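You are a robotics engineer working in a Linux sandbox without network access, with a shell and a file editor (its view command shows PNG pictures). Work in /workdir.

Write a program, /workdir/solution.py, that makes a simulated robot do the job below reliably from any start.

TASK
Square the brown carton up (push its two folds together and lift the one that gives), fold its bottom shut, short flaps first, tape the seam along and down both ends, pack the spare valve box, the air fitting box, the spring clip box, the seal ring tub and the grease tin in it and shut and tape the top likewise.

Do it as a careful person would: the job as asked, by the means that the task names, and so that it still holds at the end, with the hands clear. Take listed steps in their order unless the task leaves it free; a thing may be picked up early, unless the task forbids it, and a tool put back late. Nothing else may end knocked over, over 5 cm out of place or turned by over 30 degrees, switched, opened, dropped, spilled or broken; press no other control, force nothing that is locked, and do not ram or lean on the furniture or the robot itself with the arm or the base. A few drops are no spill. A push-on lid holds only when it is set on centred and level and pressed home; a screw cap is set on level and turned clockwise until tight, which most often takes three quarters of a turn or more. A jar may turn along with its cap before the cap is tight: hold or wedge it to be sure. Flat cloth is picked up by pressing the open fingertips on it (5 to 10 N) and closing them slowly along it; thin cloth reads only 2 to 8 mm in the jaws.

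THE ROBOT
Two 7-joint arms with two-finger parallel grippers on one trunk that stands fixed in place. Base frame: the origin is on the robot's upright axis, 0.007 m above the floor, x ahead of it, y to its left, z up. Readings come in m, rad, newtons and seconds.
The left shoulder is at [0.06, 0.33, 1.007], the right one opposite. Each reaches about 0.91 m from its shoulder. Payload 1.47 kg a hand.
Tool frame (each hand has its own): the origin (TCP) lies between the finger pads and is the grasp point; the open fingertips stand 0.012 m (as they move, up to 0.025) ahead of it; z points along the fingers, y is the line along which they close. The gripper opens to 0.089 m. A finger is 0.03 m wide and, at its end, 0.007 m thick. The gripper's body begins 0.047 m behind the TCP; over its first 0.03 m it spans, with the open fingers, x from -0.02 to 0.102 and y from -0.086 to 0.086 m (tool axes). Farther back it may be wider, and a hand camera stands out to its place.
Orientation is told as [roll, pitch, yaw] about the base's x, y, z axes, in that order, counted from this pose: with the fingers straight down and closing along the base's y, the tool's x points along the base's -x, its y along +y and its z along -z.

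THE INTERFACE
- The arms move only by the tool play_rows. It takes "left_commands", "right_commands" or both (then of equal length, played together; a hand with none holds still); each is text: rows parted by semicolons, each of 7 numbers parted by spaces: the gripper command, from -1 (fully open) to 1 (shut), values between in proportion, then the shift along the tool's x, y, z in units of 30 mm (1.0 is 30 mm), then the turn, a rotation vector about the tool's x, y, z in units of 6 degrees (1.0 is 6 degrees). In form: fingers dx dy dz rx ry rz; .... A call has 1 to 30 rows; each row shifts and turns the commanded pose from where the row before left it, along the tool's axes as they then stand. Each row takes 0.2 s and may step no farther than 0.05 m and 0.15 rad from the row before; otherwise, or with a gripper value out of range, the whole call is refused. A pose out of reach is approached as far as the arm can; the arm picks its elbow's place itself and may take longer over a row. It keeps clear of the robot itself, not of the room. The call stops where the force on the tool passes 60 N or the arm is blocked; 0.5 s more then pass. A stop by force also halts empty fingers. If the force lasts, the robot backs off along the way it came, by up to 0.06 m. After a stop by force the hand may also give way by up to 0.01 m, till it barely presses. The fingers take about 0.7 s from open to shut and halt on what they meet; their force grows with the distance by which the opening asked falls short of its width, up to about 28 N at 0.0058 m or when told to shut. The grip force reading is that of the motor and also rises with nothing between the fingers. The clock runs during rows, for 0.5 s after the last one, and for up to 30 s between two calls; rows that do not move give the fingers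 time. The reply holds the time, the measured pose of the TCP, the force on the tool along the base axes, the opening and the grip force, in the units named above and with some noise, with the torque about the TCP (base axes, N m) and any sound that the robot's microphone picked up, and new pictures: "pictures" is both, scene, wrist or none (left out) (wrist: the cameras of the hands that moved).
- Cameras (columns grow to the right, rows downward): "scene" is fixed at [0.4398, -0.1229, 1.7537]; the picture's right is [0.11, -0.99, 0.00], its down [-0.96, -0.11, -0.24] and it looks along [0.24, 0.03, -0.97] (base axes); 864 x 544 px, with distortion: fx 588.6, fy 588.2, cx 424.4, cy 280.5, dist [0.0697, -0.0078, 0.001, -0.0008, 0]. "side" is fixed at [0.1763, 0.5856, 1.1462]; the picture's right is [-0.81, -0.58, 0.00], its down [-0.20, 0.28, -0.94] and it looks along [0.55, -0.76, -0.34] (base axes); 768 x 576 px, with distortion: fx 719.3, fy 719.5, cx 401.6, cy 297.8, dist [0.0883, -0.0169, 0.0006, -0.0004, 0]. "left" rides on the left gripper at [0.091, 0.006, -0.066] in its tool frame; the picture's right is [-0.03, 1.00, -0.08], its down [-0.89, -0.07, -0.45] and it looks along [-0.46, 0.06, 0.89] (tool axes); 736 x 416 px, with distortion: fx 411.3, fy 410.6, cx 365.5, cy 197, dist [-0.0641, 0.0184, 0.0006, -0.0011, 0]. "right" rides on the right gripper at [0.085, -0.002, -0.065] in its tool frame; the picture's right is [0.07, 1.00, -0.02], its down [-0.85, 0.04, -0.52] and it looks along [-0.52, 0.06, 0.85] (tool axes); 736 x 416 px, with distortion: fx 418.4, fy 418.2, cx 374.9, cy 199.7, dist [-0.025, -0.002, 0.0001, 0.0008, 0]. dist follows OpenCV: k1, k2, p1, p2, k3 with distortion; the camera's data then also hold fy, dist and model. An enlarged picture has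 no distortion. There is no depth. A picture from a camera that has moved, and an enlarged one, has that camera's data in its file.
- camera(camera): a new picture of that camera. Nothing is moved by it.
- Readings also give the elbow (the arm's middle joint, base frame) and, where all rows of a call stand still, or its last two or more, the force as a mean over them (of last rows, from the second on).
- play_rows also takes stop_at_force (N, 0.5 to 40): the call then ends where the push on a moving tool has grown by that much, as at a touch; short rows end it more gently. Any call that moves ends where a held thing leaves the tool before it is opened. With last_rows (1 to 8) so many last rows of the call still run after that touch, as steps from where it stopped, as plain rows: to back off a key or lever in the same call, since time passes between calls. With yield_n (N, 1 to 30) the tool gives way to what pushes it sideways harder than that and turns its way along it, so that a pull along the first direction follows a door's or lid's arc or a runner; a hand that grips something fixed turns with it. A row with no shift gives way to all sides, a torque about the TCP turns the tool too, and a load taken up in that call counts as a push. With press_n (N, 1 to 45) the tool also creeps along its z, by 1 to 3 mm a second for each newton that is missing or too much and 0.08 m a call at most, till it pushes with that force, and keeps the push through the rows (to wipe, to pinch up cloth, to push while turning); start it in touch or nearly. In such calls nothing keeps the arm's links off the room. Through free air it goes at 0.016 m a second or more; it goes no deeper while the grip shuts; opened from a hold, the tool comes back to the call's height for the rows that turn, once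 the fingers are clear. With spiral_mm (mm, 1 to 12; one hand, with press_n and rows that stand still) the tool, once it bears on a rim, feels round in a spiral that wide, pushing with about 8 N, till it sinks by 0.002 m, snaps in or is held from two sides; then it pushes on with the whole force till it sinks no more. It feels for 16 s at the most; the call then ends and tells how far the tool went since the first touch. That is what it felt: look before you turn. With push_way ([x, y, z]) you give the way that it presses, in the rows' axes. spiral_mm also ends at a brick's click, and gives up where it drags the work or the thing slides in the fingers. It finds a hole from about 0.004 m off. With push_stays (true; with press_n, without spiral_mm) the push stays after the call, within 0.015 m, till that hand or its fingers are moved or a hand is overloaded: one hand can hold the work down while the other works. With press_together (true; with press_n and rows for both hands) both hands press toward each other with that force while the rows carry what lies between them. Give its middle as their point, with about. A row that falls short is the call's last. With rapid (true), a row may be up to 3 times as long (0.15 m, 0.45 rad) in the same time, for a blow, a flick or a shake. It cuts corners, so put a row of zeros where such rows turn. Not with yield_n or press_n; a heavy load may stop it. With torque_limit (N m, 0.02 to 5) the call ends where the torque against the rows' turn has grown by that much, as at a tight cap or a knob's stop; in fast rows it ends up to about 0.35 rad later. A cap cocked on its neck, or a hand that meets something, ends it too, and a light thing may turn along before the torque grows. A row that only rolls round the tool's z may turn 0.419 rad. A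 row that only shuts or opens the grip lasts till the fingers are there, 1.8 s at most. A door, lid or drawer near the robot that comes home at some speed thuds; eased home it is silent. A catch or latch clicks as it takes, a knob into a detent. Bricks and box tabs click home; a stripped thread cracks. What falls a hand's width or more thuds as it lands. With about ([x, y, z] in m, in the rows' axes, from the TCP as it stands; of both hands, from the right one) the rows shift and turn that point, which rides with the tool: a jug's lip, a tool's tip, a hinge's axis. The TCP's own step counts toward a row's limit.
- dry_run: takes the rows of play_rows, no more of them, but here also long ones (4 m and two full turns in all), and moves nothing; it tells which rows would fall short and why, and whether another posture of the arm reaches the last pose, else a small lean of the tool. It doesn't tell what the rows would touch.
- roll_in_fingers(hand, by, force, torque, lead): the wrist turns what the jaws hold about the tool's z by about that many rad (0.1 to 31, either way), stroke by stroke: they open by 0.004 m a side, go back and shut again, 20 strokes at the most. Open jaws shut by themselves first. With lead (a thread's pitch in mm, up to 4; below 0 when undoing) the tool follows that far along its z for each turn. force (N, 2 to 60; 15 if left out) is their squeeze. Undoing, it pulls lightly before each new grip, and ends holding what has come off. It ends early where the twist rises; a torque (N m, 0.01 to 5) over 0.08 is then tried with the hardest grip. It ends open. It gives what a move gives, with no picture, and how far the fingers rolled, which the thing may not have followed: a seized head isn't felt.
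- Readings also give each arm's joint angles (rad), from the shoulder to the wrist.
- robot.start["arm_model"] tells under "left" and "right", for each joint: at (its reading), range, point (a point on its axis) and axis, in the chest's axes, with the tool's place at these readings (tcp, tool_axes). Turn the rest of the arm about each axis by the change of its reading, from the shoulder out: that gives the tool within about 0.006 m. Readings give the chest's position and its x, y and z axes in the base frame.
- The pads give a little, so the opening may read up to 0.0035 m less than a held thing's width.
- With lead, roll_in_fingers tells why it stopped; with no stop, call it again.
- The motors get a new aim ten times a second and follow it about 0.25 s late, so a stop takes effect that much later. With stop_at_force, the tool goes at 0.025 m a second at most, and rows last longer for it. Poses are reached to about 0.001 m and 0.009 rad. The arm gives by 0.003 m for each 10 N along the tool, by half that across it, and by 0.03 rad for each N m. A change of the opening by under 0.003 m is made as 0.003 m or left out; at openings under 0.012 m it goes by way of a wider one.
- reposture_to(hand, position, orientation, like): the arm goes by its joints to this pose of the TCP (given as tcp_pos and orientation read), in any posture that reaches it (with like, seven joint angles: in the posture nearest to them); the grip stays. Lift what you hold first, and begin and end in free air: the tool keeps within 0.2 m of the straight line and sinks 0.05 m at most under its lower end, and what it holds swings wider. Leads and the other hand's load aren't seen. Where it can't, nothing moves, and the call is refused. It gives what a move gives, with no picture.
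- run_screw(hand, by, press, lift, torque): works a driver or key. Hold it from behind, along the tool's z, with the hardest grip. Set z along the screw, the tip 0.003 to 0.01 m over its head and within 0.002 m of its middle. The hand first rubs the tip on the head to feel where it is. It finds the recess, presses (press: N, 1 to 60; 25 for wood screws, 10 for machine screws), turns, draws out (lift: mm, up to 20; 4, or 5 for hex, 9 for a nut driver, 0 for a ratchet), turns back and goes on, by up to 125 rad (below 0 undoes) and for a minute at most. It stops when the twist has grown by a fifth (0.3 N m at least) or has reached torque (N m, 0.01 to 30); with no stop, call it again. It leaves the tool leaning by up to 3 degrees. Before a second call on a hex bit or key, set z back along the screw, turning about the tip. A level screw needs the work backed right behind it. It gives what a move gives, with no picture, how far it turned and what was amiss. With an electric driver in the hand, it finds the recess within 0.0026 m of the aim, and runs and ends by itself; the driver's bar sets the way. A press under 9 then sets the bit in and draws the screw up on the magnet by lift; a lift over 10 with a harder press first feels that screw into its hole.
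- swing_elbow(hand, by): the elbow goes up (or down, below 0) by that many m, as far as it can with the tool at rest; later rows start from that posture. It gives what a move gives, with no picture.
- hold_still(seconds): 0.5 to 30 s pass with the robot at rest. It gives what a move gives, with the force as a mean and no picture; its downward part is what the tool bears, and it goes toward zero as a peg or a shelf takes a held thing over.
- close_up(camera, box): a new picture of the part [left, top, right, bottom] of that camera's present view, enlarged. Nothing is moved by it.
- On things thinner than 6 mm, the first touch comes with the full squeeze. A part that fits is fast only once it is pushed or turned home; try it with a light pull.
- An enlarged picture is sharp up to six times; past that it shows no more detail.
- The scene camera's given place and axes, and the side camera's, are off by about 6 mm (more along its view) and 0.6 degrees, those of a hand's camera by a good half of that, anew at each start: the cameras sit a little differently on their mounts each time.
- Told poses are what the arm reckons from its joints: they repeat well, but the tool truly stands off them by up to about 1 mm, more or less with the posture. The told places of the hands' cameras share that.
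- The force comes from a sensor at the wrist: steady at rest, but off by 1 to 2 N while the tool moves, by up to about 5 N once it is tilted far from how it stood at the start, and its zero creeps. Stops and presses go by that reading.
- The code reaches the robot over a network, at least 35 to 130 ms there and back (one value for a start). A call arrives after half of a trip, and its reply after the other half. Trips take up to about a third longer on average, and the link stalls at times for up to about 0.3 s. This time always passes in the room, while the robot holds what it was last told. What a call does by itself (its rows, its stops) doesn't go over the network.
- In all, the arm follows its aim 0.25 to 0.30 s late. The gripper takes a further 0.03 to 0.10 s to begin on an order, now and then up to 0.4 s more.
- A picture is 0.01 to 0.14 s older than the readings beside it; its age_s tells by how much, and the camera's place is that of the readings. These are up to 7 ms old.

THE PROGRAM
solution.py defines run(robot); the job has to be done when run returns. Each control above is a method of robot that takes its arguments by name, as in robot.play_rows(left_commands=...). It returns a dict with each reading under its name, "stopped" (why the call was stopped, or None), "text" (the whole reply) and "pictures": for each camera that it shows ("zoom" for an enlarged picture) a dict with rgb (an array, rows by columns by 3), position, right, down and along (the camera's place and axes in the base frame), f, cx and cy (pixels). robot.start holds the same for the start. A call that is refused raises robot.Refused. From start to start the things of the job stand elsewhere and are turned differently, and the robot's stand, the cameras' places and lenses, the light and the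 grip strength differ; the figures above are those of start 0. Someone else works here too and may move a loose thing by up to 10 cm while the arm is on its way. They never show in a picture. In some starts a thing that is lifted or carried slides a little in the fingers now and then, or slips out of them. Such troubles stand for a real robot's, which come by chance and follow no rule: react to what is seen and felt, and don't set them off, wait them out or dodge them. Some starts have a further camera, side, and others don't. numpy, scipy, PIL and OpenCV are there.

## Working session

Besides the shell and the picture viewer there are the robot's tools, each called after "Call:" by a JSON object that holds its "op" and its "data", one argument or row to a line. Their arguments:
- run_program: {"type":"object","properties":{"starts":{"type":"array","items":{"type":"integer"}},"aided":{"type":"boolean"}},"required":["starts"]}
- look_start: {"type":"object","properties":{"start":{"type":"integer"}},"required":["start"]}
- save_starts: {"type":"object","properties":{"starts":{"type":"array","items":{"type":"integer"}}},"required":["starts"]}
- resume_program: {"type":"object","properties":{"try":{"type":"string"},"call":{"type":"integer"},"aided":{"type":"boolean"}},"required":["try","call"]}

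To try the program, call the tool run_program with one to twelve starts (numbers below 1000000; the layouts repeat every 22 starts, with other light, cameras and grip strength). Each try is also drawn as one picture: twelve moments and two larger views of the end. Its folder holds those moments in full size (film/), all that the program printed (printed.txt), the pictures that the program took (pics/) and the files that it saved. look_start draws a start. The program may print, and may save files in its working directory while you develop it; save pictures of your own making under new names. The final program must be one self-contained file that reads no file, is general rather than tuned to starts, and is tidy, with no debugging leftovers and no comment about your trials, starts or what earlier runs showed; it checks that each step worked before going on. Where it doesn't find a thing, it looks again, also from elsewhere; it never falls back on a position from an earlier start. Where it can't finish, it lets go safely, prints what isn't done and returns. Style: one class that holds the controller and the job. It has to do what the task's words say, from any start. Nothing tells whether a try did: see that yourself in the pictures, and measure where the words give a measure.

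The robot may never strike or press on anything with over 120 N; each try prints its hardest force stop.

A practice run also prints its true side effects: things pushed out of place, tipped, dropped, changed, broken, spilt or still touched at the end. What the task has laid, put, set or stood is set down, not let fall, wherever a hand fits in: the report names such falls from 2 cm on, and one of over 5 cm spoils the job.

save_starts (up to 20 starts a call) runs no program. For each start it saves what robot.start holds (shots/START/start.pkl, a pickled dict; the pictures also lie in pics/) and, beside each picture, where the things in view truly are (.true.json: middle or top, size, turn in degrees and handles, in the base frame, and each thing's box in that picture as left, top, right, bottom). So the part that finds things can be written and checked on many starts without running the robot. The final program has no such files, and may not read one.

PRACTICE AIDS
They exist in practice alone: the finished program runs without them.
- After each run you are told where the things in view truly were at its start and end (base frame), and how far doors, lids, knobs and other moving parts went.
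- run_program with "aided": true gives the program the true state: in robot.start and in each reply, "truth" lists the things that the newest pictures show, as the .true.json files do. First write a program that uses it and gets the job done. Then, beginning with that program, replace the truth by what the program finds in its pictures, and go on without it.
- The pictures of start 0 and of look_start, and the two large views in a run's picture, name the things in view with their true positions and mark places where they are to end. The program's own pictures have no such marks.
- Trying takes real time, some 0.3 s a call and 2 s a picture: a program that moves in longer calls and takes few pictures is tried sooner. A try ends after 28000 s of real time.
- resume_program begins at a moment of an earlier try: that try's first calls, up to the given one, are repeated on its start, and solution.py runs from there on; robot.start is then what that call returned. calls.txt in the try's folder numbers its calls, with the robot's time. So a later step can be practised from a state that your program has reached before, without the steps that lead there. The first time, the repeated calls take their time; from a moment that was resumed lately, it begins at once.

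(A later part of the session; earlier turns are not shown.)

Call:
{"op": "run_program", "data": {
  "starts": [333,334,335,336,337,338,339,340,341,342,343]
}}

```text
start 333: the program ran to its end; ended at 1012 s after 552 calls; force stops 0; side effects: none; picture: runs/087_start333/film.png
truly, at the start (base frame, m): brown carton middle [0.604, -0.178, 0.767], turned -80.0 degrees; spare valve box middle [0.744, 0.094, 0.784], turned 97.0 degrees; brown carton inside top [0.56, -0.186, 0.854], turned -80.0 degrees; air fitting box middle [0.654, 0.263, 0.782], turned 143.0 degrees; spring clip box middle [0.85, 0.013, 0.78], turned -87.0 degrees; seal ring tub middle [0.711, -0.014, 0.786], turned -29.0 degrees; grease tin middle [0.6, 0.112, 0.781], turned 72.0 degrees; brown carton front bottom flap middle [0.511, -0.195, 0.767], turned to 0.0 degrees (shut 90.0, open 0.0); brown carton left bottom flap middle [0.509, -0.16, 0.774], turned to 0.0 degrees (shut 90.0, open 0.0); brown carton back bottom flap middle [0.542, -0.362, 0.777], turned to 0.0 degrees (shut 90.0, open 0.0); brown carton right bottom flap middle [0.552, -0.396, 0.77], turned to -0.0 degrees (shut 90.0, open 0.0); brown carton left wall middle [0.597, -0.144, 0.774], turned to 2.0 degrees (shut 90.0, open 0.0); brown carton back wall middle [0.634, -0.346, 0.777], turned to 178.0 degrees (shut 90.0, open 0.0); brown carton right wall middle [0.64, -0.38, 0.77], turned to 2.0 degrees (shut 90.0, open 0.0)
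truly, at the end (base frame, m): brown carton middle [0.691, 0.024, 0.818], turned -30.0 degrees; spare valve box middle [0.574, -0.06, 0.791], turned 149.0 degrees; brown carton inside top [0.647, -0.051, 0.773], turned -30.0 degrees; air fitting box middle [0.711, -0.056, 0.789], turned -172.0 degrees; spring clip box middle [0.659, -0.126, 0.787], turned -27.0 degrees; seal ring tub middle [0.636, -0.041, 0.791], turned 10.0 degrees; grease tin middle [0.599, 0.009, 0.788], turned 31.0 degrees
truly, parts that move: brown carton front bottom flap turns from 90 (shut) to 0 (open) degrees: 0 at the start, 0 to 90.3 on the way, 90 at the end; brown carton left bottom flap turns from 90 (shut) to 0 (open) degrees: 0 at the start, -0.3 to 98.9 on the way, 89.7 at the end; brown carton back bottom flap turns from 90 (shut) to 0 (open) degrees: 0 at the start, 0 to 90.3 on the way, 90 at the end; brown carton right bottom flap turns from 90 (shut) to 0 (open) degrees: -0 at the start, -0 to 96.9 on the way, 89.7 at the end; brown carton left wall turns from 90 (shut) to 0 (open) degrees: 2 at the start, 2 to 102.8 on the way, 89.7 at the end; brown carton back wall turns from 90 (shut) to 0 (open) degrees: 178 at the start, 45.2 to 178 on the way, 90.3 at the end; brown carton right wall turns from 90 (shut) to 0 (open) degrees: 2 at the start, 2 to 134.8 on the way, 89.7 at the end; brown carton right top flap turns from 90 (shut) to 0 (open) degrees: -0 at the start, -0 to 97.3 on the way, 90 at the end

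start 334: the program ran to its end; ended at 872 s after 477 calls; force stops 0; side effects: none; picture: runs/087_start334/film.png
truly, at the start (base frame, m): brown carton middle [0.672, -0.179, 0.763], turned -98.0 degrees; spare valve box middle [0.539, 0.059, 0.782], turned 22.0 degrees; brown carton inside top [0.628, -0.173, 0.85], turned -98.0 degrees; air fitting box middle [0.645, 0.209, 0.78], turned 169.0 degrees; spring clip box middle [0.764, 0.231, 0.778], turned 3.0 degrees; seal ring tub middle [0.82, 0.09, 0.78], turned 109.0 degrees; grease tin middle [0.827, 0.014, 0.777], turned -101.0 degrees; brown carton back bottom flap middle [0.555, -0.334, 0.773], turned to 0.0 degrees (shut 90.0, open 0.0); brown carton front bottom flap middle [0.579, -0.166, 0.763], turned to 0.0 degrees (shut 90.0, open 0.0); brown carton left bottom flap middle [0.588, -0.132, 0.77], turned to 0.0 degrees (shut 90.0, open 0.0); brown carton right bottom flap middle [0.554, -0.37, 0.766], turned to -0.0 degrees (shut 90.0, open 0.0); brown carton back wall middle [0.648, -0.348, 0.773], turned to 178.0 degrees (shut 90.0, open 0.0); brown carton left wall middle [0.677, -0.145, 0.77], turned to 2.0 degrees (shut 90.0, open 0.0)
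truly, at the end (base frame, m): brown carton middle [0.66, -0.021, 0.814], turned -28.0 degrees; spare valve box middle [0.536, -0.121, 0.789], turned -28.0 degrees; brown carton inside top [0.619, -0.097, 0.769], turned -28.0 degrees; air fitting box middle [0.681, -0.097, 0.787], turned -170.0 degrees; spring clip box middle [0.632, -0.17, 0.785], turned -25.0 degrees; seal ring tub middle [0.605, -0.085, 0.786], turned 140.0 degrees; grease tin middle [0.565, -0.038, 0.784], turned -129.0 degrees
truly, parts that move: brown carton back bottom flap turns from 90 (shut) to 0 (open) degrees: 0 at the start, 0 to 90.3 on the way, 90 at the end; brown carton front bottom flap turns from 90 (shut) to 0 (open) degrees: 0 at the start, -0.1 to 90.3 on the way, 90 at the end; brown carton left bottom flap turns from 90 (shut) to 0 (open) degrees: 0 at the start, 0 to 98.1 on the way, 89.7 at the end; brown carton right bottom flap turns from 90 (shut) to 0 (open) degrees: -0 at the start, -0 to 95.9 on the way, 89.7 at the end; brown carton back wall turns from 90 (shut) to 0 (open) degrees: 178 at the start, 45 to 178 on the way, 89.8 at the end; brown carton left wall turns from 90 (shut) to 0 (open) degrees: 2 at the start, 2 to 135 on the way, 90.2 at the end; brown carton right wall turns from 90 (shut) to 0 (open) degrees: 2 at the start, 2 to 93.2 on the way, 90.2 at the end; brown carton right top flap turns from 90 (shut) to 0 (open) degrees: -0 at the start, -0 to 96.5 on the way, 90 at the end

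start 335: the program ran to its end; ended at 867 s after 457 calls; force stops 0; side effects: none; picture: runs/087_start335/film.png
truly, at the start (base frame, m): brown carton middle [0.663, -0.175, 0.756], turned -91.0 degrees; spare valve box middle [0.772, 0.034, 0.773], turned -79.0 degrees; brown carton inside top [0.619, -0.174, 0.842], turned -91.0 degrees; air fitting box middle [0.633, 0.183, 0.771], turned 152.0 degrees; spring clip box middle [0.743, 0.247, 0.769], turned 14.0 degrees; seal ring tub middle [0.865, 0.065, 0.774], turned -72.0 degrees; grease tin middle [0.669, 0.041, 0.771], turned 139.0 degrees; brown carton front bottom flap middle [0.569, -0.173, 0.756], turned to 0.0 degrees (shut 90.0, open 0.0); brown carton back bottom flap middle [0.565, -0.343, 0.765], turned to 0.0 degrees (shut 90.0, open 0.0); brown carton left bottom flap middle [0.574, -0.138, 0.762], turned to 0.0 degrees (shut 90.0, open 0.0); brown carton right bottom flap middle [0.568, -0.378, 0.759], turned to -0.0 degrees (shut 90.0, open 0.0); brown carton left wall middle [0.664, -0.14, 0.762], turned to 2.0 degrees (shut 90.0, open 0.0); brown carton back wall middle [0.659, -0.345, 0.765], turned to 178.0 degrees (shut 90.0, open 0.0); brown carton right wall middle [0.658, -0.38, 0.759], turned to 2.0 degrees (shut 90.0, open 0.0)
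truly, at the end (base frame, m): brown carton middle [0.745, 0.016, 0.806], turned -37.0 degrees; spare valve box middle [0.609, -0.068, 0.78], turned -36.0 degrees; brown carton inside top [0.693, -0.054, 0.762], turned -37.0 degrees; air fitting box middle [0.754, -0.066, 0.778], turned -178.0 degrees; spring clip box middle [0.697, -0.132, 0.776], turned -33.0 degrees; seal ring tub middle [0.68, -0.04, 0.78], turned -49.0 degrees; grease tin middle [0.649, 0.012, 0.778], turned 89.0 degrees
truly, parts that move: brown carton front bottom flap turns from 90 (shut) to 0 (open) degrees: 0 at the start, -0.2 to 90.3 on the way, 90 at the end; brown carton back bottom flap turns from 90 (shut) to 0 (open) degrees: 0 at the start, 0 to 90.3 on the way, 90 at the end; brown carton left bottom flap turns from 90 (shut) to 0 (open) degrees: 0 at the start, 0 to 98.3 on the way, 89.7 at the end; brown carton right bottom flap turns from 90 (shut) to 0 (open) degrees: -0 at the start, -0 to 96.1 on the way, 89.7 at the end; brown carton left wall turns from 90 (shut) to 0 (open) degrees: 2 at the start, 2 to 109.1 on the way, 91.3 at the end; brown carton back wall turns from 90 (shut) to 0 (open) degrees: 178 at the start, 45 to 178 on the way, 88.7 at the end; brown carton right wall turns from 90 (shut) to 0 (open) degrees: 2 at the start, 2 to 135 on the way, 91.3 at the end; brown carton right top flap turns from 90 (shut) to 0 (open) degrees: -0 at the start, -0 to 97.2 on the way, 90 at the end

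start 336: the program ran to its end; ended at 984 s after 532 calls; force stops 0; side effects: none; picture: runs/087_start336/film.png
truly, at the start (base frame, m): brown carton middle [0.625, -0.194, 0.76], turned -90.0 degrees; spare valve box middle [0.842, 0.072, 0.777], turned 94.0 degrees; brown carton inside top [0.58, -0.194, 0.846], turned -90.0 degrees; air fitting box middle [0.707, 0.04, 0.775], turned -87.0 degrees; spring clip box middle [0.549, 0.004, 0.773], turned -69.0 degrees; seal ring tub middle [0.748, 0.195, 0.777], turned -81.0 degrees; grease tin middle [0.588, 0.253, 0.774], turned -77.0 degrees; brown carton front bottom flap middle [0.531, -0.195, 0.76], turned to 0.0 degrees (shut 90.0, open 0.0); brown carton left bottom flap middle [0.535, -0.16, 0.767], turned to 0.0 degrees (shut 90.0, open 0.0); brown carton back bottom flap middle [0.532, -0.365, 0.769], turned to 0.0 degrees (shut 90.0, open 0.0); brown carton right bottom flap middle [0.536, -0.4, 0.763], turned to -0.0 degrees (shut 90.0, open 0.0); brown carton left wall middle [0.625, -0.159, 0.767], turned to 2.0 degrees (shut 90.0, open 0.0); brown carton back wall middle [0.626, -0.364, 0.769], turned to 178.0 degrees (shut 90.0, open 0.0); brown carton right wall middle [0.626, -0.399, 0.763], turned to 2.0 degrees (shut 90.0, open 0.0); brown carton left top flap middle [0.715, -0.158, 0.767], turned to 0.0 degrees (shut 90.0, open 0.0); brown carton front top flap middle [0.719, -0.193, 0.76], turned to 0.0 degrees (shut 90.0, open 0.0)
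truly, at the end (base frame, m): brown carton middle [0.663, -0.023, 0.81], turned -30.0 degrees; spare valve box middle [0.537, -0.121, 0.784], turned -29.0 degrees; brown carton inside top [0.619, -0.098, 0.766], turned -30.0 degrees; air fitting box middle [0.68, -0.105, 0.782], turned 9.0 degrees; spring clip box middle [0.628, -0.171, 0.78], turned -27.0 degrees; seal ring tub middle [0.603, -0.088, 0.782], turned -59.0 degrees; grease tin middle [0.567, -0.038, 0.781], turned -139.0 degrees
truly, parts that move: brown carton front bottom flap turns from 90 (shut) to 0 (open) degrees: 0 at the start, -1.1 to 90.3 on the way, 90 at the end; brown carton left bottom flap turns from 90 (shut) to 0 (open) degrees: 0 at the start, 0 to 98.1 on the way, 89.7 at the end; brown carton back bottom flap turns from 90 (shut) to 0 (open) degrees: 0 at the start, 0 to 90.3 on the way, 90 at the end; brown carton right bottom flap turns from 90 (shut) to 0 (open) degrees: -0 at the start, -0 to 96.7 on the way, 89.7 at the end; brown carton left wall turns from 90 (shut) to 0 (open) degrees: 2 at the start, 2 to 135 on the way, 90.8 at the end; brown carton back wall turns from 90 (shut) to 0 (open) degrees: 178 at the start, 45 to 178 on the way, 89.2 at the end; brown carton right wall turns from 90 (shut) to 0 (open) degrees: 2 at the start, 2 to 135 on the way, 90.8 at the end; brown carton left top flap turns from 90 (shut) to 0 (open) degrees: 0 at the start, 0 to 98.8 on the way, 90 at the end

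start 337: the program ran to its end; ended at 940 s after 508 calls; force stops 0; side effects: none; picture: runs/087_start337/film.png
truly, at the start (base frame, m): brown carton middle [0.712, -0.241, 0.765], turned -97.0 degrees; spare valve box middle [0.673, -0.025, 0.782], turned -178.0 degrees; brown carton inside top [0.668, -0.236, 0.852], turned -97.0 degrees; air fitting box middle [0.713, 0.207, 0.78], turned -108.0 degrees; spring clip box middle [0.542, 0.076, 0.778], turned 14.0 degrees; seal ring tub middle [0.535, -0.073, 0.784], turned -45.0 degrees; grease tin middle [0.806, 0.129, 0.78], turned -159.0 degrees; brown carton back bottom flap middle [0.598, -0.399, 0.775], turned to 0.0 degrees (shut 90.0, open 0.0); brown carton right bottom flap middle [0.598, -0.434, 0.768], turned to -0.0 degrees (shut 90.0, open 0.0); brown carton front bottom flap middle [0.619, -0.23, 0.765], turned to 0.0 degrees (shut 90.0, open 0.0); brown carton left bottom flap middle [0.627, -0.196, 0.772], turned to 0.0 degrees (shut 90.0, open 0.0); brown carton back wall middle [0.691, -0.41, 0.775], turned to 178.0 degrees (shut 90.0, open 0.0); brown carton left wall middle [0.716, -0.207, 0.772], turned to 2.0 degrees (shut 90.0, open 0.0); brown carton back top flap middle [0.784, -0.421, 0.775], turned to 0.0 degrees (shut 90.0, open 0.0); brown carton front top flap middle [0.805, -0.253, 0.765], turned to 0.0 degrees (shut 90.0, open 0.0)
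truly, at the end (base frame, m): brown carton middle [0.668, -0.016, 0.816], turned -30.0 degrees; spare valve box middle [0.543, -0.116, 0.789], turned 150.0 degrees; brown carton inside top [0.625, -0.091, 0.771], turned -30.0 degrees; air fitting box middle [0.687, -0.096, 0.787], turned -171.0 degrees; spring clip box middle [0.639, -0.166, 0.785], turned -26.0 degrees; seal ring tub middle [0.612, -0.08, 0.789], turned -9.0 degrees; grease tin middle [0.574, -0.032, 0.787], turned 135.0 degrees
truly, parts that move: brown carton back bottom flap turns from 90 (shut) to 0 (open) degrees: 0 at the start, 0 to 90.3 on the way, 90 at the end; brown carton right bottom flap turns from 90 (shut) to 0 (open) degrees: -0 at the start, -0 to 97.6 on the way, 89.7 at the end; brown carton front bottom flap turns from 90 (shut) to 0 (open) degrees: 0 at the start, -0.1 to 90.3 on the way, 90 at the end; brown carton left bottom flap turns from 90 (shut) to 0 (open) degrees: 0 at the start, 0 to 99.2 on the way, 89.7 at the end; brown carton back wall turns from 90 (shut) to 0 (open) degrees: 178 at the start, 45 to 178 on the way, 89.8 at the end; brown carton left wall turns from 90 (shut) to 0 (open) degrees: 2 at the start, 2 to 135 on the way, 90.2 at the end; brown carton back top flap turns from 90 (shut) to 0 (open) degrees: 0 at the start, 0 to 90.3 on the way, 90.2 at the end; brown carton front top flap turns from 90 (shut) to 0 (open) degrees: 0 at the start, -1.5 to 90.3 on the way, 90.3 at the end

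start 338: the program ran to its end; ended at 948 s after 506 calls; force stops 0; side effects: none; picture: runs/087_start338/film.png
truly, at the start (base frame, m): brown carton middle [0.677, -0.167, 0.768], turned -82.0 degrees; spare valve box middle [0.66, 0.074, 0.787], turned -39.0 degrees; brown carton inside top [0.633, -0.174, 0.855], turned -82.0 degrees; air fitting box middle [0.767, 0.262, 0.785], turned 75.0 degrees; spring clip box middle [0.629, 0.217, 0.783], turned 43.0 degrees; seal ring tub middle [0.82, 0.101, 0.786], turned 9.0 degrees; grease tin middle [0.565, -0.004, 0.783], turned -80.0 degrees; brown carton front bottom flap middle [0.585, -0.181, 0.768], turned to 0.0 degrees (shut 90.0, open 0.0); brown carton left bottom flap middle [0.583, -0.146, 0.775], turned to 0.0 degrees (shut 90.0, open 0.0); brown carton back bottom flap middle [0.61, -0.349, 0.778], turned to 0.0 degrees (shut 90.0, open 0.0); brown carton right bottom flap middle [0.619, -0.383, 0.771], turned to -0.0 degrees (shut 90.0, open 0.0); brown carton left wall middle [0.672, -0.132, 0.775], turned to 2.0 degrees (shut 90.0, open 0.0); brown carton back wall middle [0.702, -0.335, 0.778], turned to 178.0 degrees (shut 90.0, open 0.0); brown carton right wall middle [0.708, -0.37, 0.771], turned to 2.0 degrees (shut 90.0, open 0.0); brown carton left top flap middle [0.761, -0.119, 0.775], turned to 0.0 degrees (shut 90.0, open 0.0); brown carton front top flap middle [0.77, -0.153, 0.768], turned to 0.0 degrees (shut 90.0, open 0.0)
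truly, at the end (base frame, m): brown carton middle [0.674, -0.008, 0.819], turned -30.0 degrees; spare valve box middle [0.549, -0.107, 0.794], turned -30.0 degrees; brown carton inside top [0.631, -0.084, 0.774], turned -30.0 degrees; air fitting box middle [0.693, -0.087, 0.792], turned 9.0 degrees; spring clip box middle [0.644, -0.158, 0.79], turned -26.0 degrees; seal ring tub middle [0.617, -0.073, 0.791], turned 38.0 degrees; grease tin middle [0.579, -0.024, 0.79], turned -103.0 degrees
truly, parts that move: brown carton front bottom flap turns from 90 (shut) to 0 (open) degrees: 0 at the start, -0.3 to 90.3 on the way, 90 at the end; brown carton left bottom flap turns from 90 (shut) to 0 (open) degrees: 0 at the start, 0 to 98.7 on the way, 89.7 at the end; brown carton back bottom flap turns from 90 (shut) to 0 (open) degrees: 0 at the start, 0 to 90.3 on the way, 90 at the end; brown carton right bottom flap turns from 90 (shut) to 0 (open) degrees: -0 at the start, -0 to 96.9 on the way, 89.7 at the end; brown carton left wall turns from 90 (shut) to 0 (open) degrees: 2 at the start, 2 to 109.3 on the way, 90 at the end; brown carton back wall turns from 90 (shut) to 0 (open) degrees: 178 at the start, 45.2 to 178 on the way, 90 at the end; brown carton right wall turns from 90 (shut) to 0 (open) degrees: 2 at the start, 2 to 134.8 on the way, 90 at the end; brown carton left top flap turns from 90 (shut) to 0 (open) degrees: 0 at the start, -0.3 to 99.9 on the way, 90 at the end

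start 339: the program ran to its end; ended at 943 s after 551 calls; force stops 0; side effects: sp grease on the floor; sp grease was dropped, not set down; picture: runs/087_start339/film.png
truly, at the start (base frame, m): brown carton middle [0.674, -0.221, 0.768], turned -98.0 degrees; spare valve box middle [0.889, -0.028, 0.783], turned 75.0 degrees; brown carton inside top [0.63, -0.215, 0.854], turned -98.0 degrees; air fitting box middle [0.573, -0.027, 0.782], turned 158.0 degrees; spring clip box middle [0.624, 0.13, 0.78], turned 127.0 degrees; seal ring tub middle [0.728, 0.167, 0.787], turned 5.0 degrees; grease tin middle [0.842, 0.061, 0.781], turned 71.0 degrees; brown carton front bottom flap middle [0.581, -0.208, 0.768], turned to 0.0 degrees (shut 90.0, open 0.0); brown carton left bottom flap middle [0.59, -0.174, 0.774], turned to 0.0 degrees (shut 90.0, open 0.0); brown carton back bottom flap middle [0.558, -0.376, 0.777], turned to 0.0 degrees (shut 90.0, open 0.0); brown carton right bottom flap middle [0.557, -0.412, 0.771], turned to -0.0 degrees (shut 90.0, open 0.0); brown carton left wall middle [0.679, -0.186, 0.774], turned to 2.0 degrees (shut 90.0, open 0.0); brown carton back wall middle [0.651, -0.389, 0.777], turned to 178.0 degrees (shut 90.0, open 0.0); brown carton right wall middle [0.646, -0.424, 0.771], turned to 2.0 degrees (shut 90.0, open 0.0)
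truly, at the end (base frame, m): brown carton middle [0.682, 0.014, 0.818], turned -30.0 degrees; spare valve box middle [0.558, -0.088, 0.791], turned 150.0 degrees; brown carton inside top [0.639, -0.061, 0.774], turned -30.0 degrees; air fitting box middle [0.705, -0.063, 0.789], turned -171.0 degrees; spring clip box middle [0.65, -0.137, 0.787], turned 153.0 degrees; seal ring tub middle [0.626, -0.05, 0.793], turned 29.0 degrees; grease tin middle [0.089, 0.291, 0.021], turned 62.0 degrees; brown carton left top flap middle [0.533, -0.001, 0.908], turned to 0.0 degrees (shut 90.0, open 0.0)
truly, parts that move: brown carton front bottom flap turns from 90 (shut) to 0 (open) degrees: 0 at the start, -0.1 to 90.3 on the way, 89.9 at the end; brown carton left bottom flap turns from 90 (shut) to 0 (open) degrees: 0 at the start, 0 to 98.9 on the way, 89.7 at the end; brown carton back bottom flap turns from 90 (shut) to 0 (open) degrees: 0 at the start, 0 to 90.3 on the way, 89.9 at the end; brown carton right bottom flap turns from 90 (shut) to 0 (open) degrees: -0 at the start, -0 to 97.5 on the way, 89.7 at the end; brown carton left wall turns from 90 (shut) to 0 (open) degrees: 2 at the start, 2 to 109.4 on the way, 90.1 at the end; brown carton back wall turns from 90 (shut) to 0 (open) degrees: 178 at the start, 45 to 178 on the way, 89.9 at the end; brown carton right wall turns from 90 (shut) to 0 (open) degrees: 2 at the start, 2 to 135 on the way, 90.1 at the end; brown carton right top flap turns from 90 (shut) to 0 (open) degrees: -0 at the start, -0 to -0 on the way, -0 at the end
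Stopped: not found: grease tin. Not done: pack the items; fold the top shut; tape the top; put the tape gun back

start 340: the program ran to its end; ended at 961 s after 499 calls; force stops 0; side effects: none; picture: runs/087_start340/film.png
truly, at the start (base frame, m): brown carton middle [0.678, -0.21, 0.764], turned -88.0 degrees; spare valve box middle [0.81, 0.168, 0.783], turned 152.0 degrees; brown carton inside top [0.633, -0.211, 0.851], turned -88.0 degrees; air fitting box middle [0.624, 0.164, 0.781], turned 35.0 degrees; spring clip box middle [0.648, -0.023, 0.779], turned 57.0 degrees; seal ring tub middle [0.779, 0.014, 0.783], turned 77.0 degrees; grease tin middle [0.701, 0.076, 0.778], turned 1.0 degrees; brown carton left bottom flap middle [0.587, -0.178, 0.771], turned to 0.0 degrees (shut 90.0, open 0.0); brown carton front bottom flap middle [0.584, -0.213, 0.764], turned to 0.0 degrees (shut 90.0, open 0.0); brown carton back bottom flap middle [0.59, -0.383, 0.774], turned to 0.0 degrees (shut 90.0, open 0.0); brown carton left wall middle [0.676, -0.175, 0.771], turned to 2.0 degrees (shut 90.0, open 0.0); brown carton right bottom flap middle [0.595, -0.418, 0.767], turned to -0.0 degrees (shut 90.0, open 0.0); brown carton back wall middle [0.684, -0.379, 0.774], turned to 178.0 degrees (shut 90.0, open 0.0)
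truly, at the end (base frame, m): brown carton middle [0.696, 0.024, 0.815], turned -30.0 degrees; spare valve box middle [0.57, -0.073, 0.79], turned 150.0 degrees; air fitting box middle [0.716, -0.057, 0.788], turned 8.0 degrees; spring clip box middle [0.667, -0.125, 0.786], turned -27.0 degrees; seal ring tub middle [0.639, -0.039, 0.789], turned 113.0 degrees; grease tin middle [0.603, 0.01, 0.785], turned -49.0 degrees
truly, parts that move: brown carton left bottom flap turns from 90 (shut) to 0 (open) degrees: 0 at the start, 0 to 98.6 on the way, 89.7 at the end; brown carton front bottom flap turns from 90 (shut) to 0 (open) degrees: 0 at the start, 0 to 90.3 on the way, 90 at the end; brown carton back bottom flap turns from 90 (shut) to 0 (open) degrees: 0 at the start, 0 to 90.3 on the way, 90 at the end; brown carton left wall turns from 90 (shut) to 0 (open) degrees: 2 at the start, 2 to 135 on the way, 89.9 at the end; brown carton right bottom flap turns from 90 (shut) to 0 (open) degrees: -0 at the start, -0 to 96.7 on the way, 89.7 at the end; brown carton back wall turns from 90 (shut) to 0 (open) degrees: 178 at the start, 45 to 178 on the way, 90.1 at the end; brown carton right wall turns from 90 (shut) to 0 (open) degrees: 2 at the start, 2 to 103.1 on the way, 89.9 at the end; brown carton back top flap turns from 90 (shut) to 0 (open) degrees: 0 at the start, 0 to 90.3 on the way, 90.2 at the end

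start 341: the program ran to its end; ended at 987 s after 523 calls; force stops 0; side effects: none; picture: runs/087_start341/film.png
truly, at the start (base frame, m): brown carton middle [0.634, -0.319, 0.765], turned -95.0 degrees; spare valve box middle [0.686, -0.008, 0.783], turned 0.0 degrees; brown carton inside top [0.59, -0.315, 0.852], turned -95.0 degrees; air fitting box middle [0.696, 0.098, 0.781], turned 49.0 degrees; spring clip box middle [0.763, -0.106, 0.779], turned -114.0 degrees; seal ring tub middle [0.56, 0.04, 0.782], turned -151.0 degrees; grease tin middle [0.598, -0.127, 0.78], turned 39.0 degrees; brown carton front bottom flap middle [0.541, -0.311, 0.765], turned to 0.0 degrees (shut 90.0, open 0.0); brown carton back bottom flap middle [0.525, -0.48, 0.775], turned to 0.0 degrees (shut 90.0, open 0.0); brown carton left bottom flap middle [0.548, -0.276, 0.772], turned to 0.0 degrees (shut 90.0, open 0.0); brown carton right bottom flap middle [0.525, -0.515, 0.768], turned to -0.0 degrees (shut 90.0, open 0.0); brown carton back wall middle [0.618, -0.489, 0.775], turned to 178.0 degrees (shut 90.0, open 0.0); brown carton left wall middle [0.637, -0.284, 0.772], turned to 2.0 degrees (shut 90.0, open 0.0); brown carton right wall middle [0.615, -0.524, 0.768], turned to 2.0 degrees (shut 90.0, open 0.0)
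truly, at the end (base frame, m): brown carton middle [0.668, -0.017, 0.816], turned -29.0 degrees; spare valve box middle [0.543, -0.116, 0.79], turned -29.0 degrees; air fitting box middle [0.687, -0.097, 0.788], turned 9.0 degrees; spring clip box middle [0.638, -0.165, 0.786], turned -26.0 degrees; seal ring tub middle [0.61, -0.082, 0.788], turned -110.0 degrees; grease tin middle [0.573, -0.032, 0.787], turned 10.0 degrees
truly, parts that move: brown carton front bottom flap turns from 90 (shut) to 0 (open) degrees: 0 at the start, -0.1 to 90.3 on the way, 90 at the end; brown carton back bottom flap turns from 90 (shut) to 0 (open) degrees: 0 at the start, 0 to 90.3 on the way, 90 at the end; brown carton left bottom flap turns from 90 (shut) to 0 (open) degrees: 0 at the start, 0 to 99.1 on the way, 89.7 at the end; brown carton right bottom flap turns from 90 (shut) to 0 (open) degrees: -0 at the start, -0 to 96.8 on the way, 89.7 at the end; brown carton back wall turns from 90 (shut) to 0 (open) degrees: 178 at the start, 45 to 178 on the way, 89.7 at the end; brown carton left wall turns from 90 (shut) to 0 (open) degrees: 2 at the start, 2 to 109.6 on the way, 90.3 at the end; brown carton right wall turns from 90 (shut) to 0 (open) degrees: 2 at the start, 2 to 135 on the way, 90.3 at the end; brown carton right top flap turns from 90 (shut) to 0 (open) degrees: -0 at the start, -0 to 96.9 on the way, 90 at the end

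start 342: the program ran to its end; ended at 918 s after 494 calls; force stops 0; side effects: none; picture: runs/087_start342/film.png
truly, at the start (base frame, m): brown carton middle [0.61, -0.209, 0.767], turned -71.0 degrees; spare valve box middle [0.7, 0.228, 0.785], turned 88.0 degrees; brown carton inside top [0.567, -0.224, 0.854], turned -71.0 degrees; air fitting box middle [0.608, 0.255, 0.783], turned -54.0 degrees; spring clip box middle [0.739, 0.089, 0.781], turned -70.0 degrees; seal ring tub middle [0.602, 0.034, 0.785], turned -11.0 degrees; grease tin middle [0.558, 0.116, 0.782], turned 151.0 degrees; brown carton left bottom flap middle [0.513, -0.206, 0.774], turned to 0.0 degrees (shut 90.0, open 0.0); brown carton front bottom flap middle [0.521, -0.24, 0.767], turned to 0.0 degrees (shut 90.0, open 0.0); brown carton left wall middle [0.598, -0.176, 0.774], turned to 2.0 degrees (shut 90.0, open 0.0); brown carton back bottom flap middle [0.578, -0.4, 0.777], turned to 0.0 degrees (shut 90.0, open 0.0); brown carton right bottom flap middle [0.593, -0.432, 0.77], turned to -0.0 degrees (shut 90.0, open 0.0); brown carton left top flap middle [0.683, -0.146, 0.774], turned to 0.0 degrees (shut 90.0, open 0.0); brown carton back wall middle [0.666, -0.369, 0.777], turned to 178.0 degrees (shut 90.0, open 0.0); brown carton front top flap middle [0.698, -0.178, 0.767], turned to 0.0 degrees (shut 90.0, open 0.0)
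truly, at the end (base frame, m): brown carton middle [0.674, -0.004, 0.818], turned -30.0 degrees; spare valve box middle [0.55, -0.103, 0.792], turned 150.0 degrees; brown carton inside top [0.631, -0.079, 0.773], turned -30.0 degrees; air fitting box middle [0.693, -0.085, 0.79], turned 9.0 degrees; spring clip box middle [0.643, -0.152, 0.788], turned -26.0 degrees; seal ring tub middle [0.617, -0.07, 0.79], turned 27.0 degrees; grease tin middle [0.582, -0.021, 0.789], turned 105.0 degrees
truly, parts that move: brown carton left bottom flap turns from 90 (shut) to 0 (open) degrees: 0 at the start, 0 to 98.3 on the way, 89.7 at the end; brown carton front bottom flap turns from 90 (shut) to 0 (open) degrees: 0 at the start, -0.4 to 90.3 on the way, 90 at the end; brown carton left wall turns from 90 (shut) to 0 (open) degrees: 2 at the start, 2 to 135 on the way, 90.2 at the end; brown carton back bottom flap turns from 90 (shut) to 0 (open) degrees: 0 at the start, 0 to 90.3 on the way, 90 at the end; brown carton right bottom flap turns from 90 (shut) to 0 (open) degrees: -0 at the start, -0 to 96.3 on the way, 89.7 at the end; brown carton left top flap turns from 90 (shut) to 0 (open) degrees: 0 at the start, 0 to 98.1 on the way, 90 at the end; brown carton back wall turns from 90 (shut) to 0 (open) degrees: 178 at the start, 45 to 178 on the way, 89.8 at the end; brown carton front top flap turns from 90 (shut) to 0 (open) degrees: 0 at the start, -0.6 to 90.3 on the way, 90.3 at the end

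start 343: the program ran to its end; ended at 963 s after 504 calls; force stops 0; side effects: none; picture: runs/087_start343/film.png
truly, at the start (base frame, m): brown carton middle [0.645, -0.269, 0.762], turned -89.0 degrees; spare valve box middle [0.644, -0.073, 0.779], turned -14.0 degrees; brown carton inside top [0.6, -0.27, 0.849], turned -89.0 degrees; air fitting box middle [0.718, 0.164, 0.777], turned -171.0 degrees; spring clip box middle [0.594, 0.036, 0.775], turned -144.0 degrees; seal ring tub middle [0.539, -0.107, 0.781], turned -43.0 degrees; grease tin middle [0.712, 0.035, 0.777], turned 114.0 degrees; brown carton left bottom flap middle [0.554, -0.236, 0.769], turned to 0.0 degrees (shut 90.0, open 0.0); brown carton front bottom flap middle [0.551, -0.271, 0.762], turned to 0.0 degrees (shut 90.0, open 0.0); brown carton back bottom flap middle [0.555, -0.441, 0.772], turned to 0.0 degrees (shut 90.0, open 0.0); brown carton left wall middle [0.644, -0.234, 0.769], turned to 2.0 degrees (shut 90.0, open 0.0); brown carton right bottom flap middle [0.56, -0.476, 0.765], turned to -0.0 degrees (shut 90.0, open 0.0); brown carton back wall middle [0.649, -0.439, 0.772], turned to 178.0 degrees (shut 90.0, open 0.0)
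truly, at the end (base frame, m): brown carton middle [0.673, -0.006, 0.813], turned -29.0 degrees; spare valve box middle [0.549, -0.108, 0.786], turned -29.0 degrees; brown carton inside top [0.631, -0.082, 0.768], turned -29.0 degrees; air fitting box middle [0.693, -0.088, 0.784], turned -171.0 degrees; spring clip box middle [0.641, -0.156, 0.782], turned 153.0 degrees; seal ring tub middle [0.616, -0.073, 0.786], turned 46.0 degrees; grease tin middle [0.58, -0.023, 0.784], turned 69.0 degrees
truly, parts that move: brown carton left bottom flap turns from 90 (shut) to 0 (open) degrees: 0 at the start, 0 to 97.8 on the way, 89.7 at the end; brown carton front bottom flap turns from 90 (shut) to 0 (open) degrees: 0 at the start, 0 to 90.3 on the way, 90 at the end; brown carton back bottom flap turns from 90 (shut) to 0 (open) degrees: 0 at the start, 0 to 90.3 on the way, 90 at the end; brown carton left wall turns from 90 (shut) to 0 (open) degrees: 2 at the start, 2 to 110.2 on the way, 90.5 at the end; brown carton right bottom flap turns from 90 (shut) to 0 (open) degrees: -0 at the start, -0 to 96.6 on the way, 89.7 at the end; brown carton back wall turns from 90 (shut) to 0 (open) degrees: 178 at the start, 45 to 178 on the way, 89.5 at the end; brown carton right wall turns from 90 (shut) to 0 (open) degrees: 2 at the start, 2 to 135 on the way, 90.5 at the end; brown carton right top flap turns from 90 (shut) to 0 (open) degrees: -0 at the start, -0 to 97.3 on the way, 90 at the end
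```

```bash
cd /workdir; ls runs/087_start339 runs/087_start339/film; ls runs/087_start339/pics | tail -75 | tr '\n' ' '; sed -n 395,440p runs/087_start339/calls.txt | tr '\n' ';'; python3 - <<'E'
import glob,cv2,numpy as np
ims=[]
for n in range(333,344):
    if n==339: continue
    fs=sorted(glob.glob('/workdir/runs/087_start%d/pics/*.png'%n)); print(n,[f.split('/')[-1] for f in fs[-5:]])
E
```

```text
runs/087_start339:
calls.txt
film
film.png
pics
printed.txt
solution.py

runs/087_start339/film:
00_0s.png
01_37s.png
02_84s.png
03_124s.png
04_197s.png
05_275s.png
06_440s.png
07_606s.png
08_753s.png
09_875s.png
10_920s.png
11_943s.png
537_left.png 539_scene.json 539_scene.png 540_left.json 540_left.png 542_left.json 542_left.png 544_left.json 544_left.png 546_left.json 546_left.png 548_left.json 548_left.png 550_scene.json 550_scene.png 551_left.json 551_left.png 553_left.json 553_left.png 555_left.json 555_left.png 557_left.json 557_left.png 559_left.json 559_left.png 561_scene.json 561_scene.png 562_left.json 562_left.png 564_left.json 564_left.png 566_left.json 566_left.png 568_left.json 568_left.png 570_left.json 570_left.png 572_scene.json 572_scene.png 573_left.json 573_left.png 575_left.json 575_left.png 577_left.json 577_left.png 579_left.json 579_left.png 581_left.json 581_left.png 583_scene.json 583_scene.png 584_left.json 584_left.png 586_left.json 586_left.png 588_left.json 588_left.png 590_left.json 590_left.png 592_left.json 592_left.png 594_scene.json 594_scene.png 595_left.json 595_left.png 597_left.json 597_left.png 599_left.json 599_left.png 601_left.json 601_left.png 603_left.json 603_left.png 605_scene.json 605_scene.png 395 721.5 s play_rows;396 722.7 s play_rows;397 724.0 s play_rows;398 725.2 s play_rows;399 730.2 s play_rows;400 731.5 s play_rows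;401 734.3 s play_rows;402 737.0 s reposture_to;403 739.2 s play_rows;404 739.3 s camera;405 740.9 s play_rows;406 743.0 s reposture_to;407 743.1 s camera;408 744.6 s play_rows;409 746.5 s play_rows;410 747.6 s play_rows;411 748.6 s play_rows;412 749.6 s play_rows;413 750.8 s play_rows;414 752.6 s play_rows;415 756.0 s play_rows;416 759.2 s play_rows;417 762.9 s play_rows;418 763.9 s play_rows;419 765.2 s play_rows;420 766.4 s play_rows;421 767.8 s play_rows;422 772.1 s play_rows;423 773.4 s play_rows;424 776.0 s play_rows;425 778.7 s reposture_to;426 780.9 s play_rows;427 781.0 s camera;428 782.4 s play_rows;429 784.4 s reposture_to;430 784.5 s camera;431 786.1 s play_rows;432 788.0 s play_rows;433 789.0 s play_rows;434 790.2 s play_rows;435 792.0 s play_rows;436 794.0 s play_rows;437 796.8 s play_rows;438 799.9 s play_rows;439 800.9 s play_rows;440 802.1 s play_rows;333 ['561_right.png', '599_right.png', '602_left.png', '605_right.png', '608_right.png']
334 ['480_right.png', '521_right.png', '524_left.png', '527_right.png', '529_right.png']
335 ['461_right.png', '501_right.png', '504_left.png', '507_right.png', '509_right.png']
336 ['531_right.png', '579_right.png', '582_left.png', '585_right.png', '587_right.png']
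337 ['514_right.png', '555_right.png', '558_left.png', '561_right.png', '563_right.png']
338 ['504_right.png', '553_right.png', '556_left.png', '559_right.png', '561_right.png']
340 ['506_right.png', '546_right.png', '549_left.png', '552_right.png', '554_right.png']
341 ['523_right.png', '570_right.png', '573_left.png', '576_right.png', '578_right.png']
342 ['491_right.png', '540_right.png', '543_left.png', '546_right.png', '548_right.png']
343 ['512_right.png', '551_right.png', '554_left.png', '558_right.png', '560_right.png']
```

View /workdir/runs/087_start339/film.png

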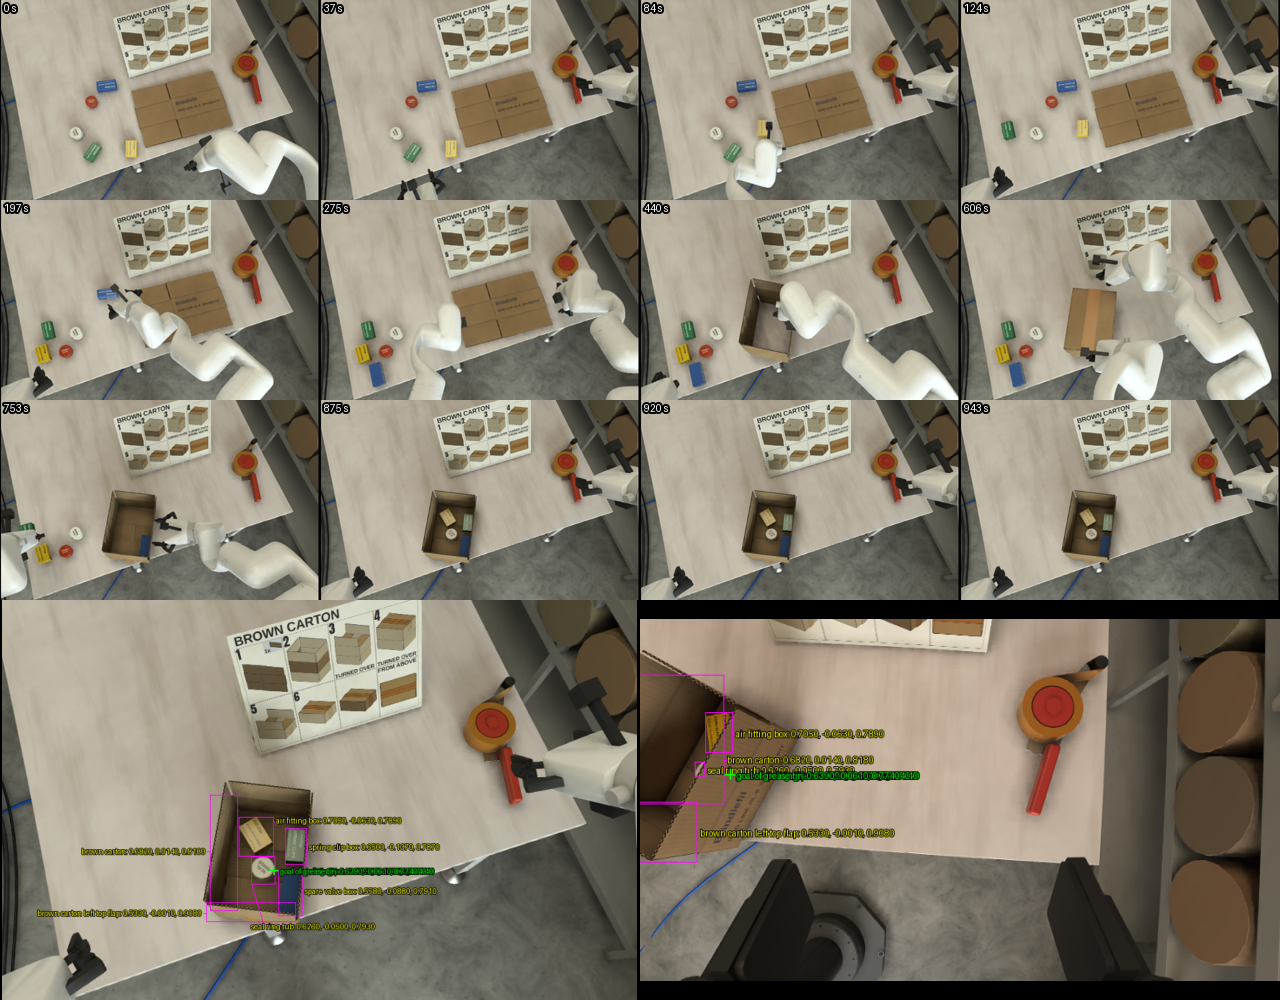

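```bash
cd /workdir && sed -n 441,485p runs/087_start339/calls.txt | tr '\n' ';'; cat > dev/ends.py <<'E'
"""last tape-check pictures of final-build runs"""
import glob,cv2,sys,numpy as np
rows=[]
for d in sorted(glob.glob('/workdir/runs/%s_start*'%sys.argv[1])):
    if open(d+'/printed.txt').read().strip(): continue
    fs=sorted(glob.glob(d+'/pics/*.png'),key=lambda f:int(f.split('/')[-1].split('_')[0])); i=max(i for i,f in enumerate(fs) if 'left' in f)
    ims=[cv2.resize(cv2.imread(f),(330,187),interpolation=cv2.INTER_AREA) for f in fs[i-1:i+2]]
    cv2.putText(ims[0],d.split('start')[1],(3,18),0,.6,(255,0,0),2); rows.append(np.hstack(ims))
if len(rows)%2: rows.append(0*rows[0])
cv2.imwrite('/workdir/v/a.png',np.vstack([np.hstack(rows[i:i+2]) for i in range(0,len(rows),2)]))
E
python3 dev/ends.py 087
```

```text
441 804.9 s play_rows;442 807.6 s reposture_to;443 809.4 s play_rows;444 809.5 s camera;445 810.7 s play_rows;446 812.4 s reposture_to;447 812.4 s camera;448 814.0 s play_rows;449 815.9 s play_rows;450 816.9 s play_rows;451 818.3 s play_rows;452 819.9 s play_rows;453 823.3 s play_rows;454 826.1 s play_rows;455 829.6 s play_rows;456 831.5 s play_rows;457 832.7 s play_rows;458 835.5 s play_rows;459 838.2 s reposture_to;460 840.2 s play_rows;461 840.2 s camera;462 841.3 s play_rows;463 843.5 s reposture_to;464 843.6 s camera;465 845.5 s play_rows;466 847.4 s play_rows;467 848.6 s play_rows;468 850.0 s play_rows;469 851.9 s play_rows;470 854.7 s play_rows;471 857.7 s reposture_to;472 859.0 s play_rows;473 861.3 s reposture_to;474 863.5 s play_rows;475 863.5 s camera;476 865.3 s reposture_to;477 865.4 s camera;478 866.8 s reposture_to;479 866.8 s camera;480 869.5 s reposture_to;481 869.6 s camera;482 872.8 s reposture_to;483 872.9 s camera;484 875.0 s reposture_to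;485 875.0 s camera;
```

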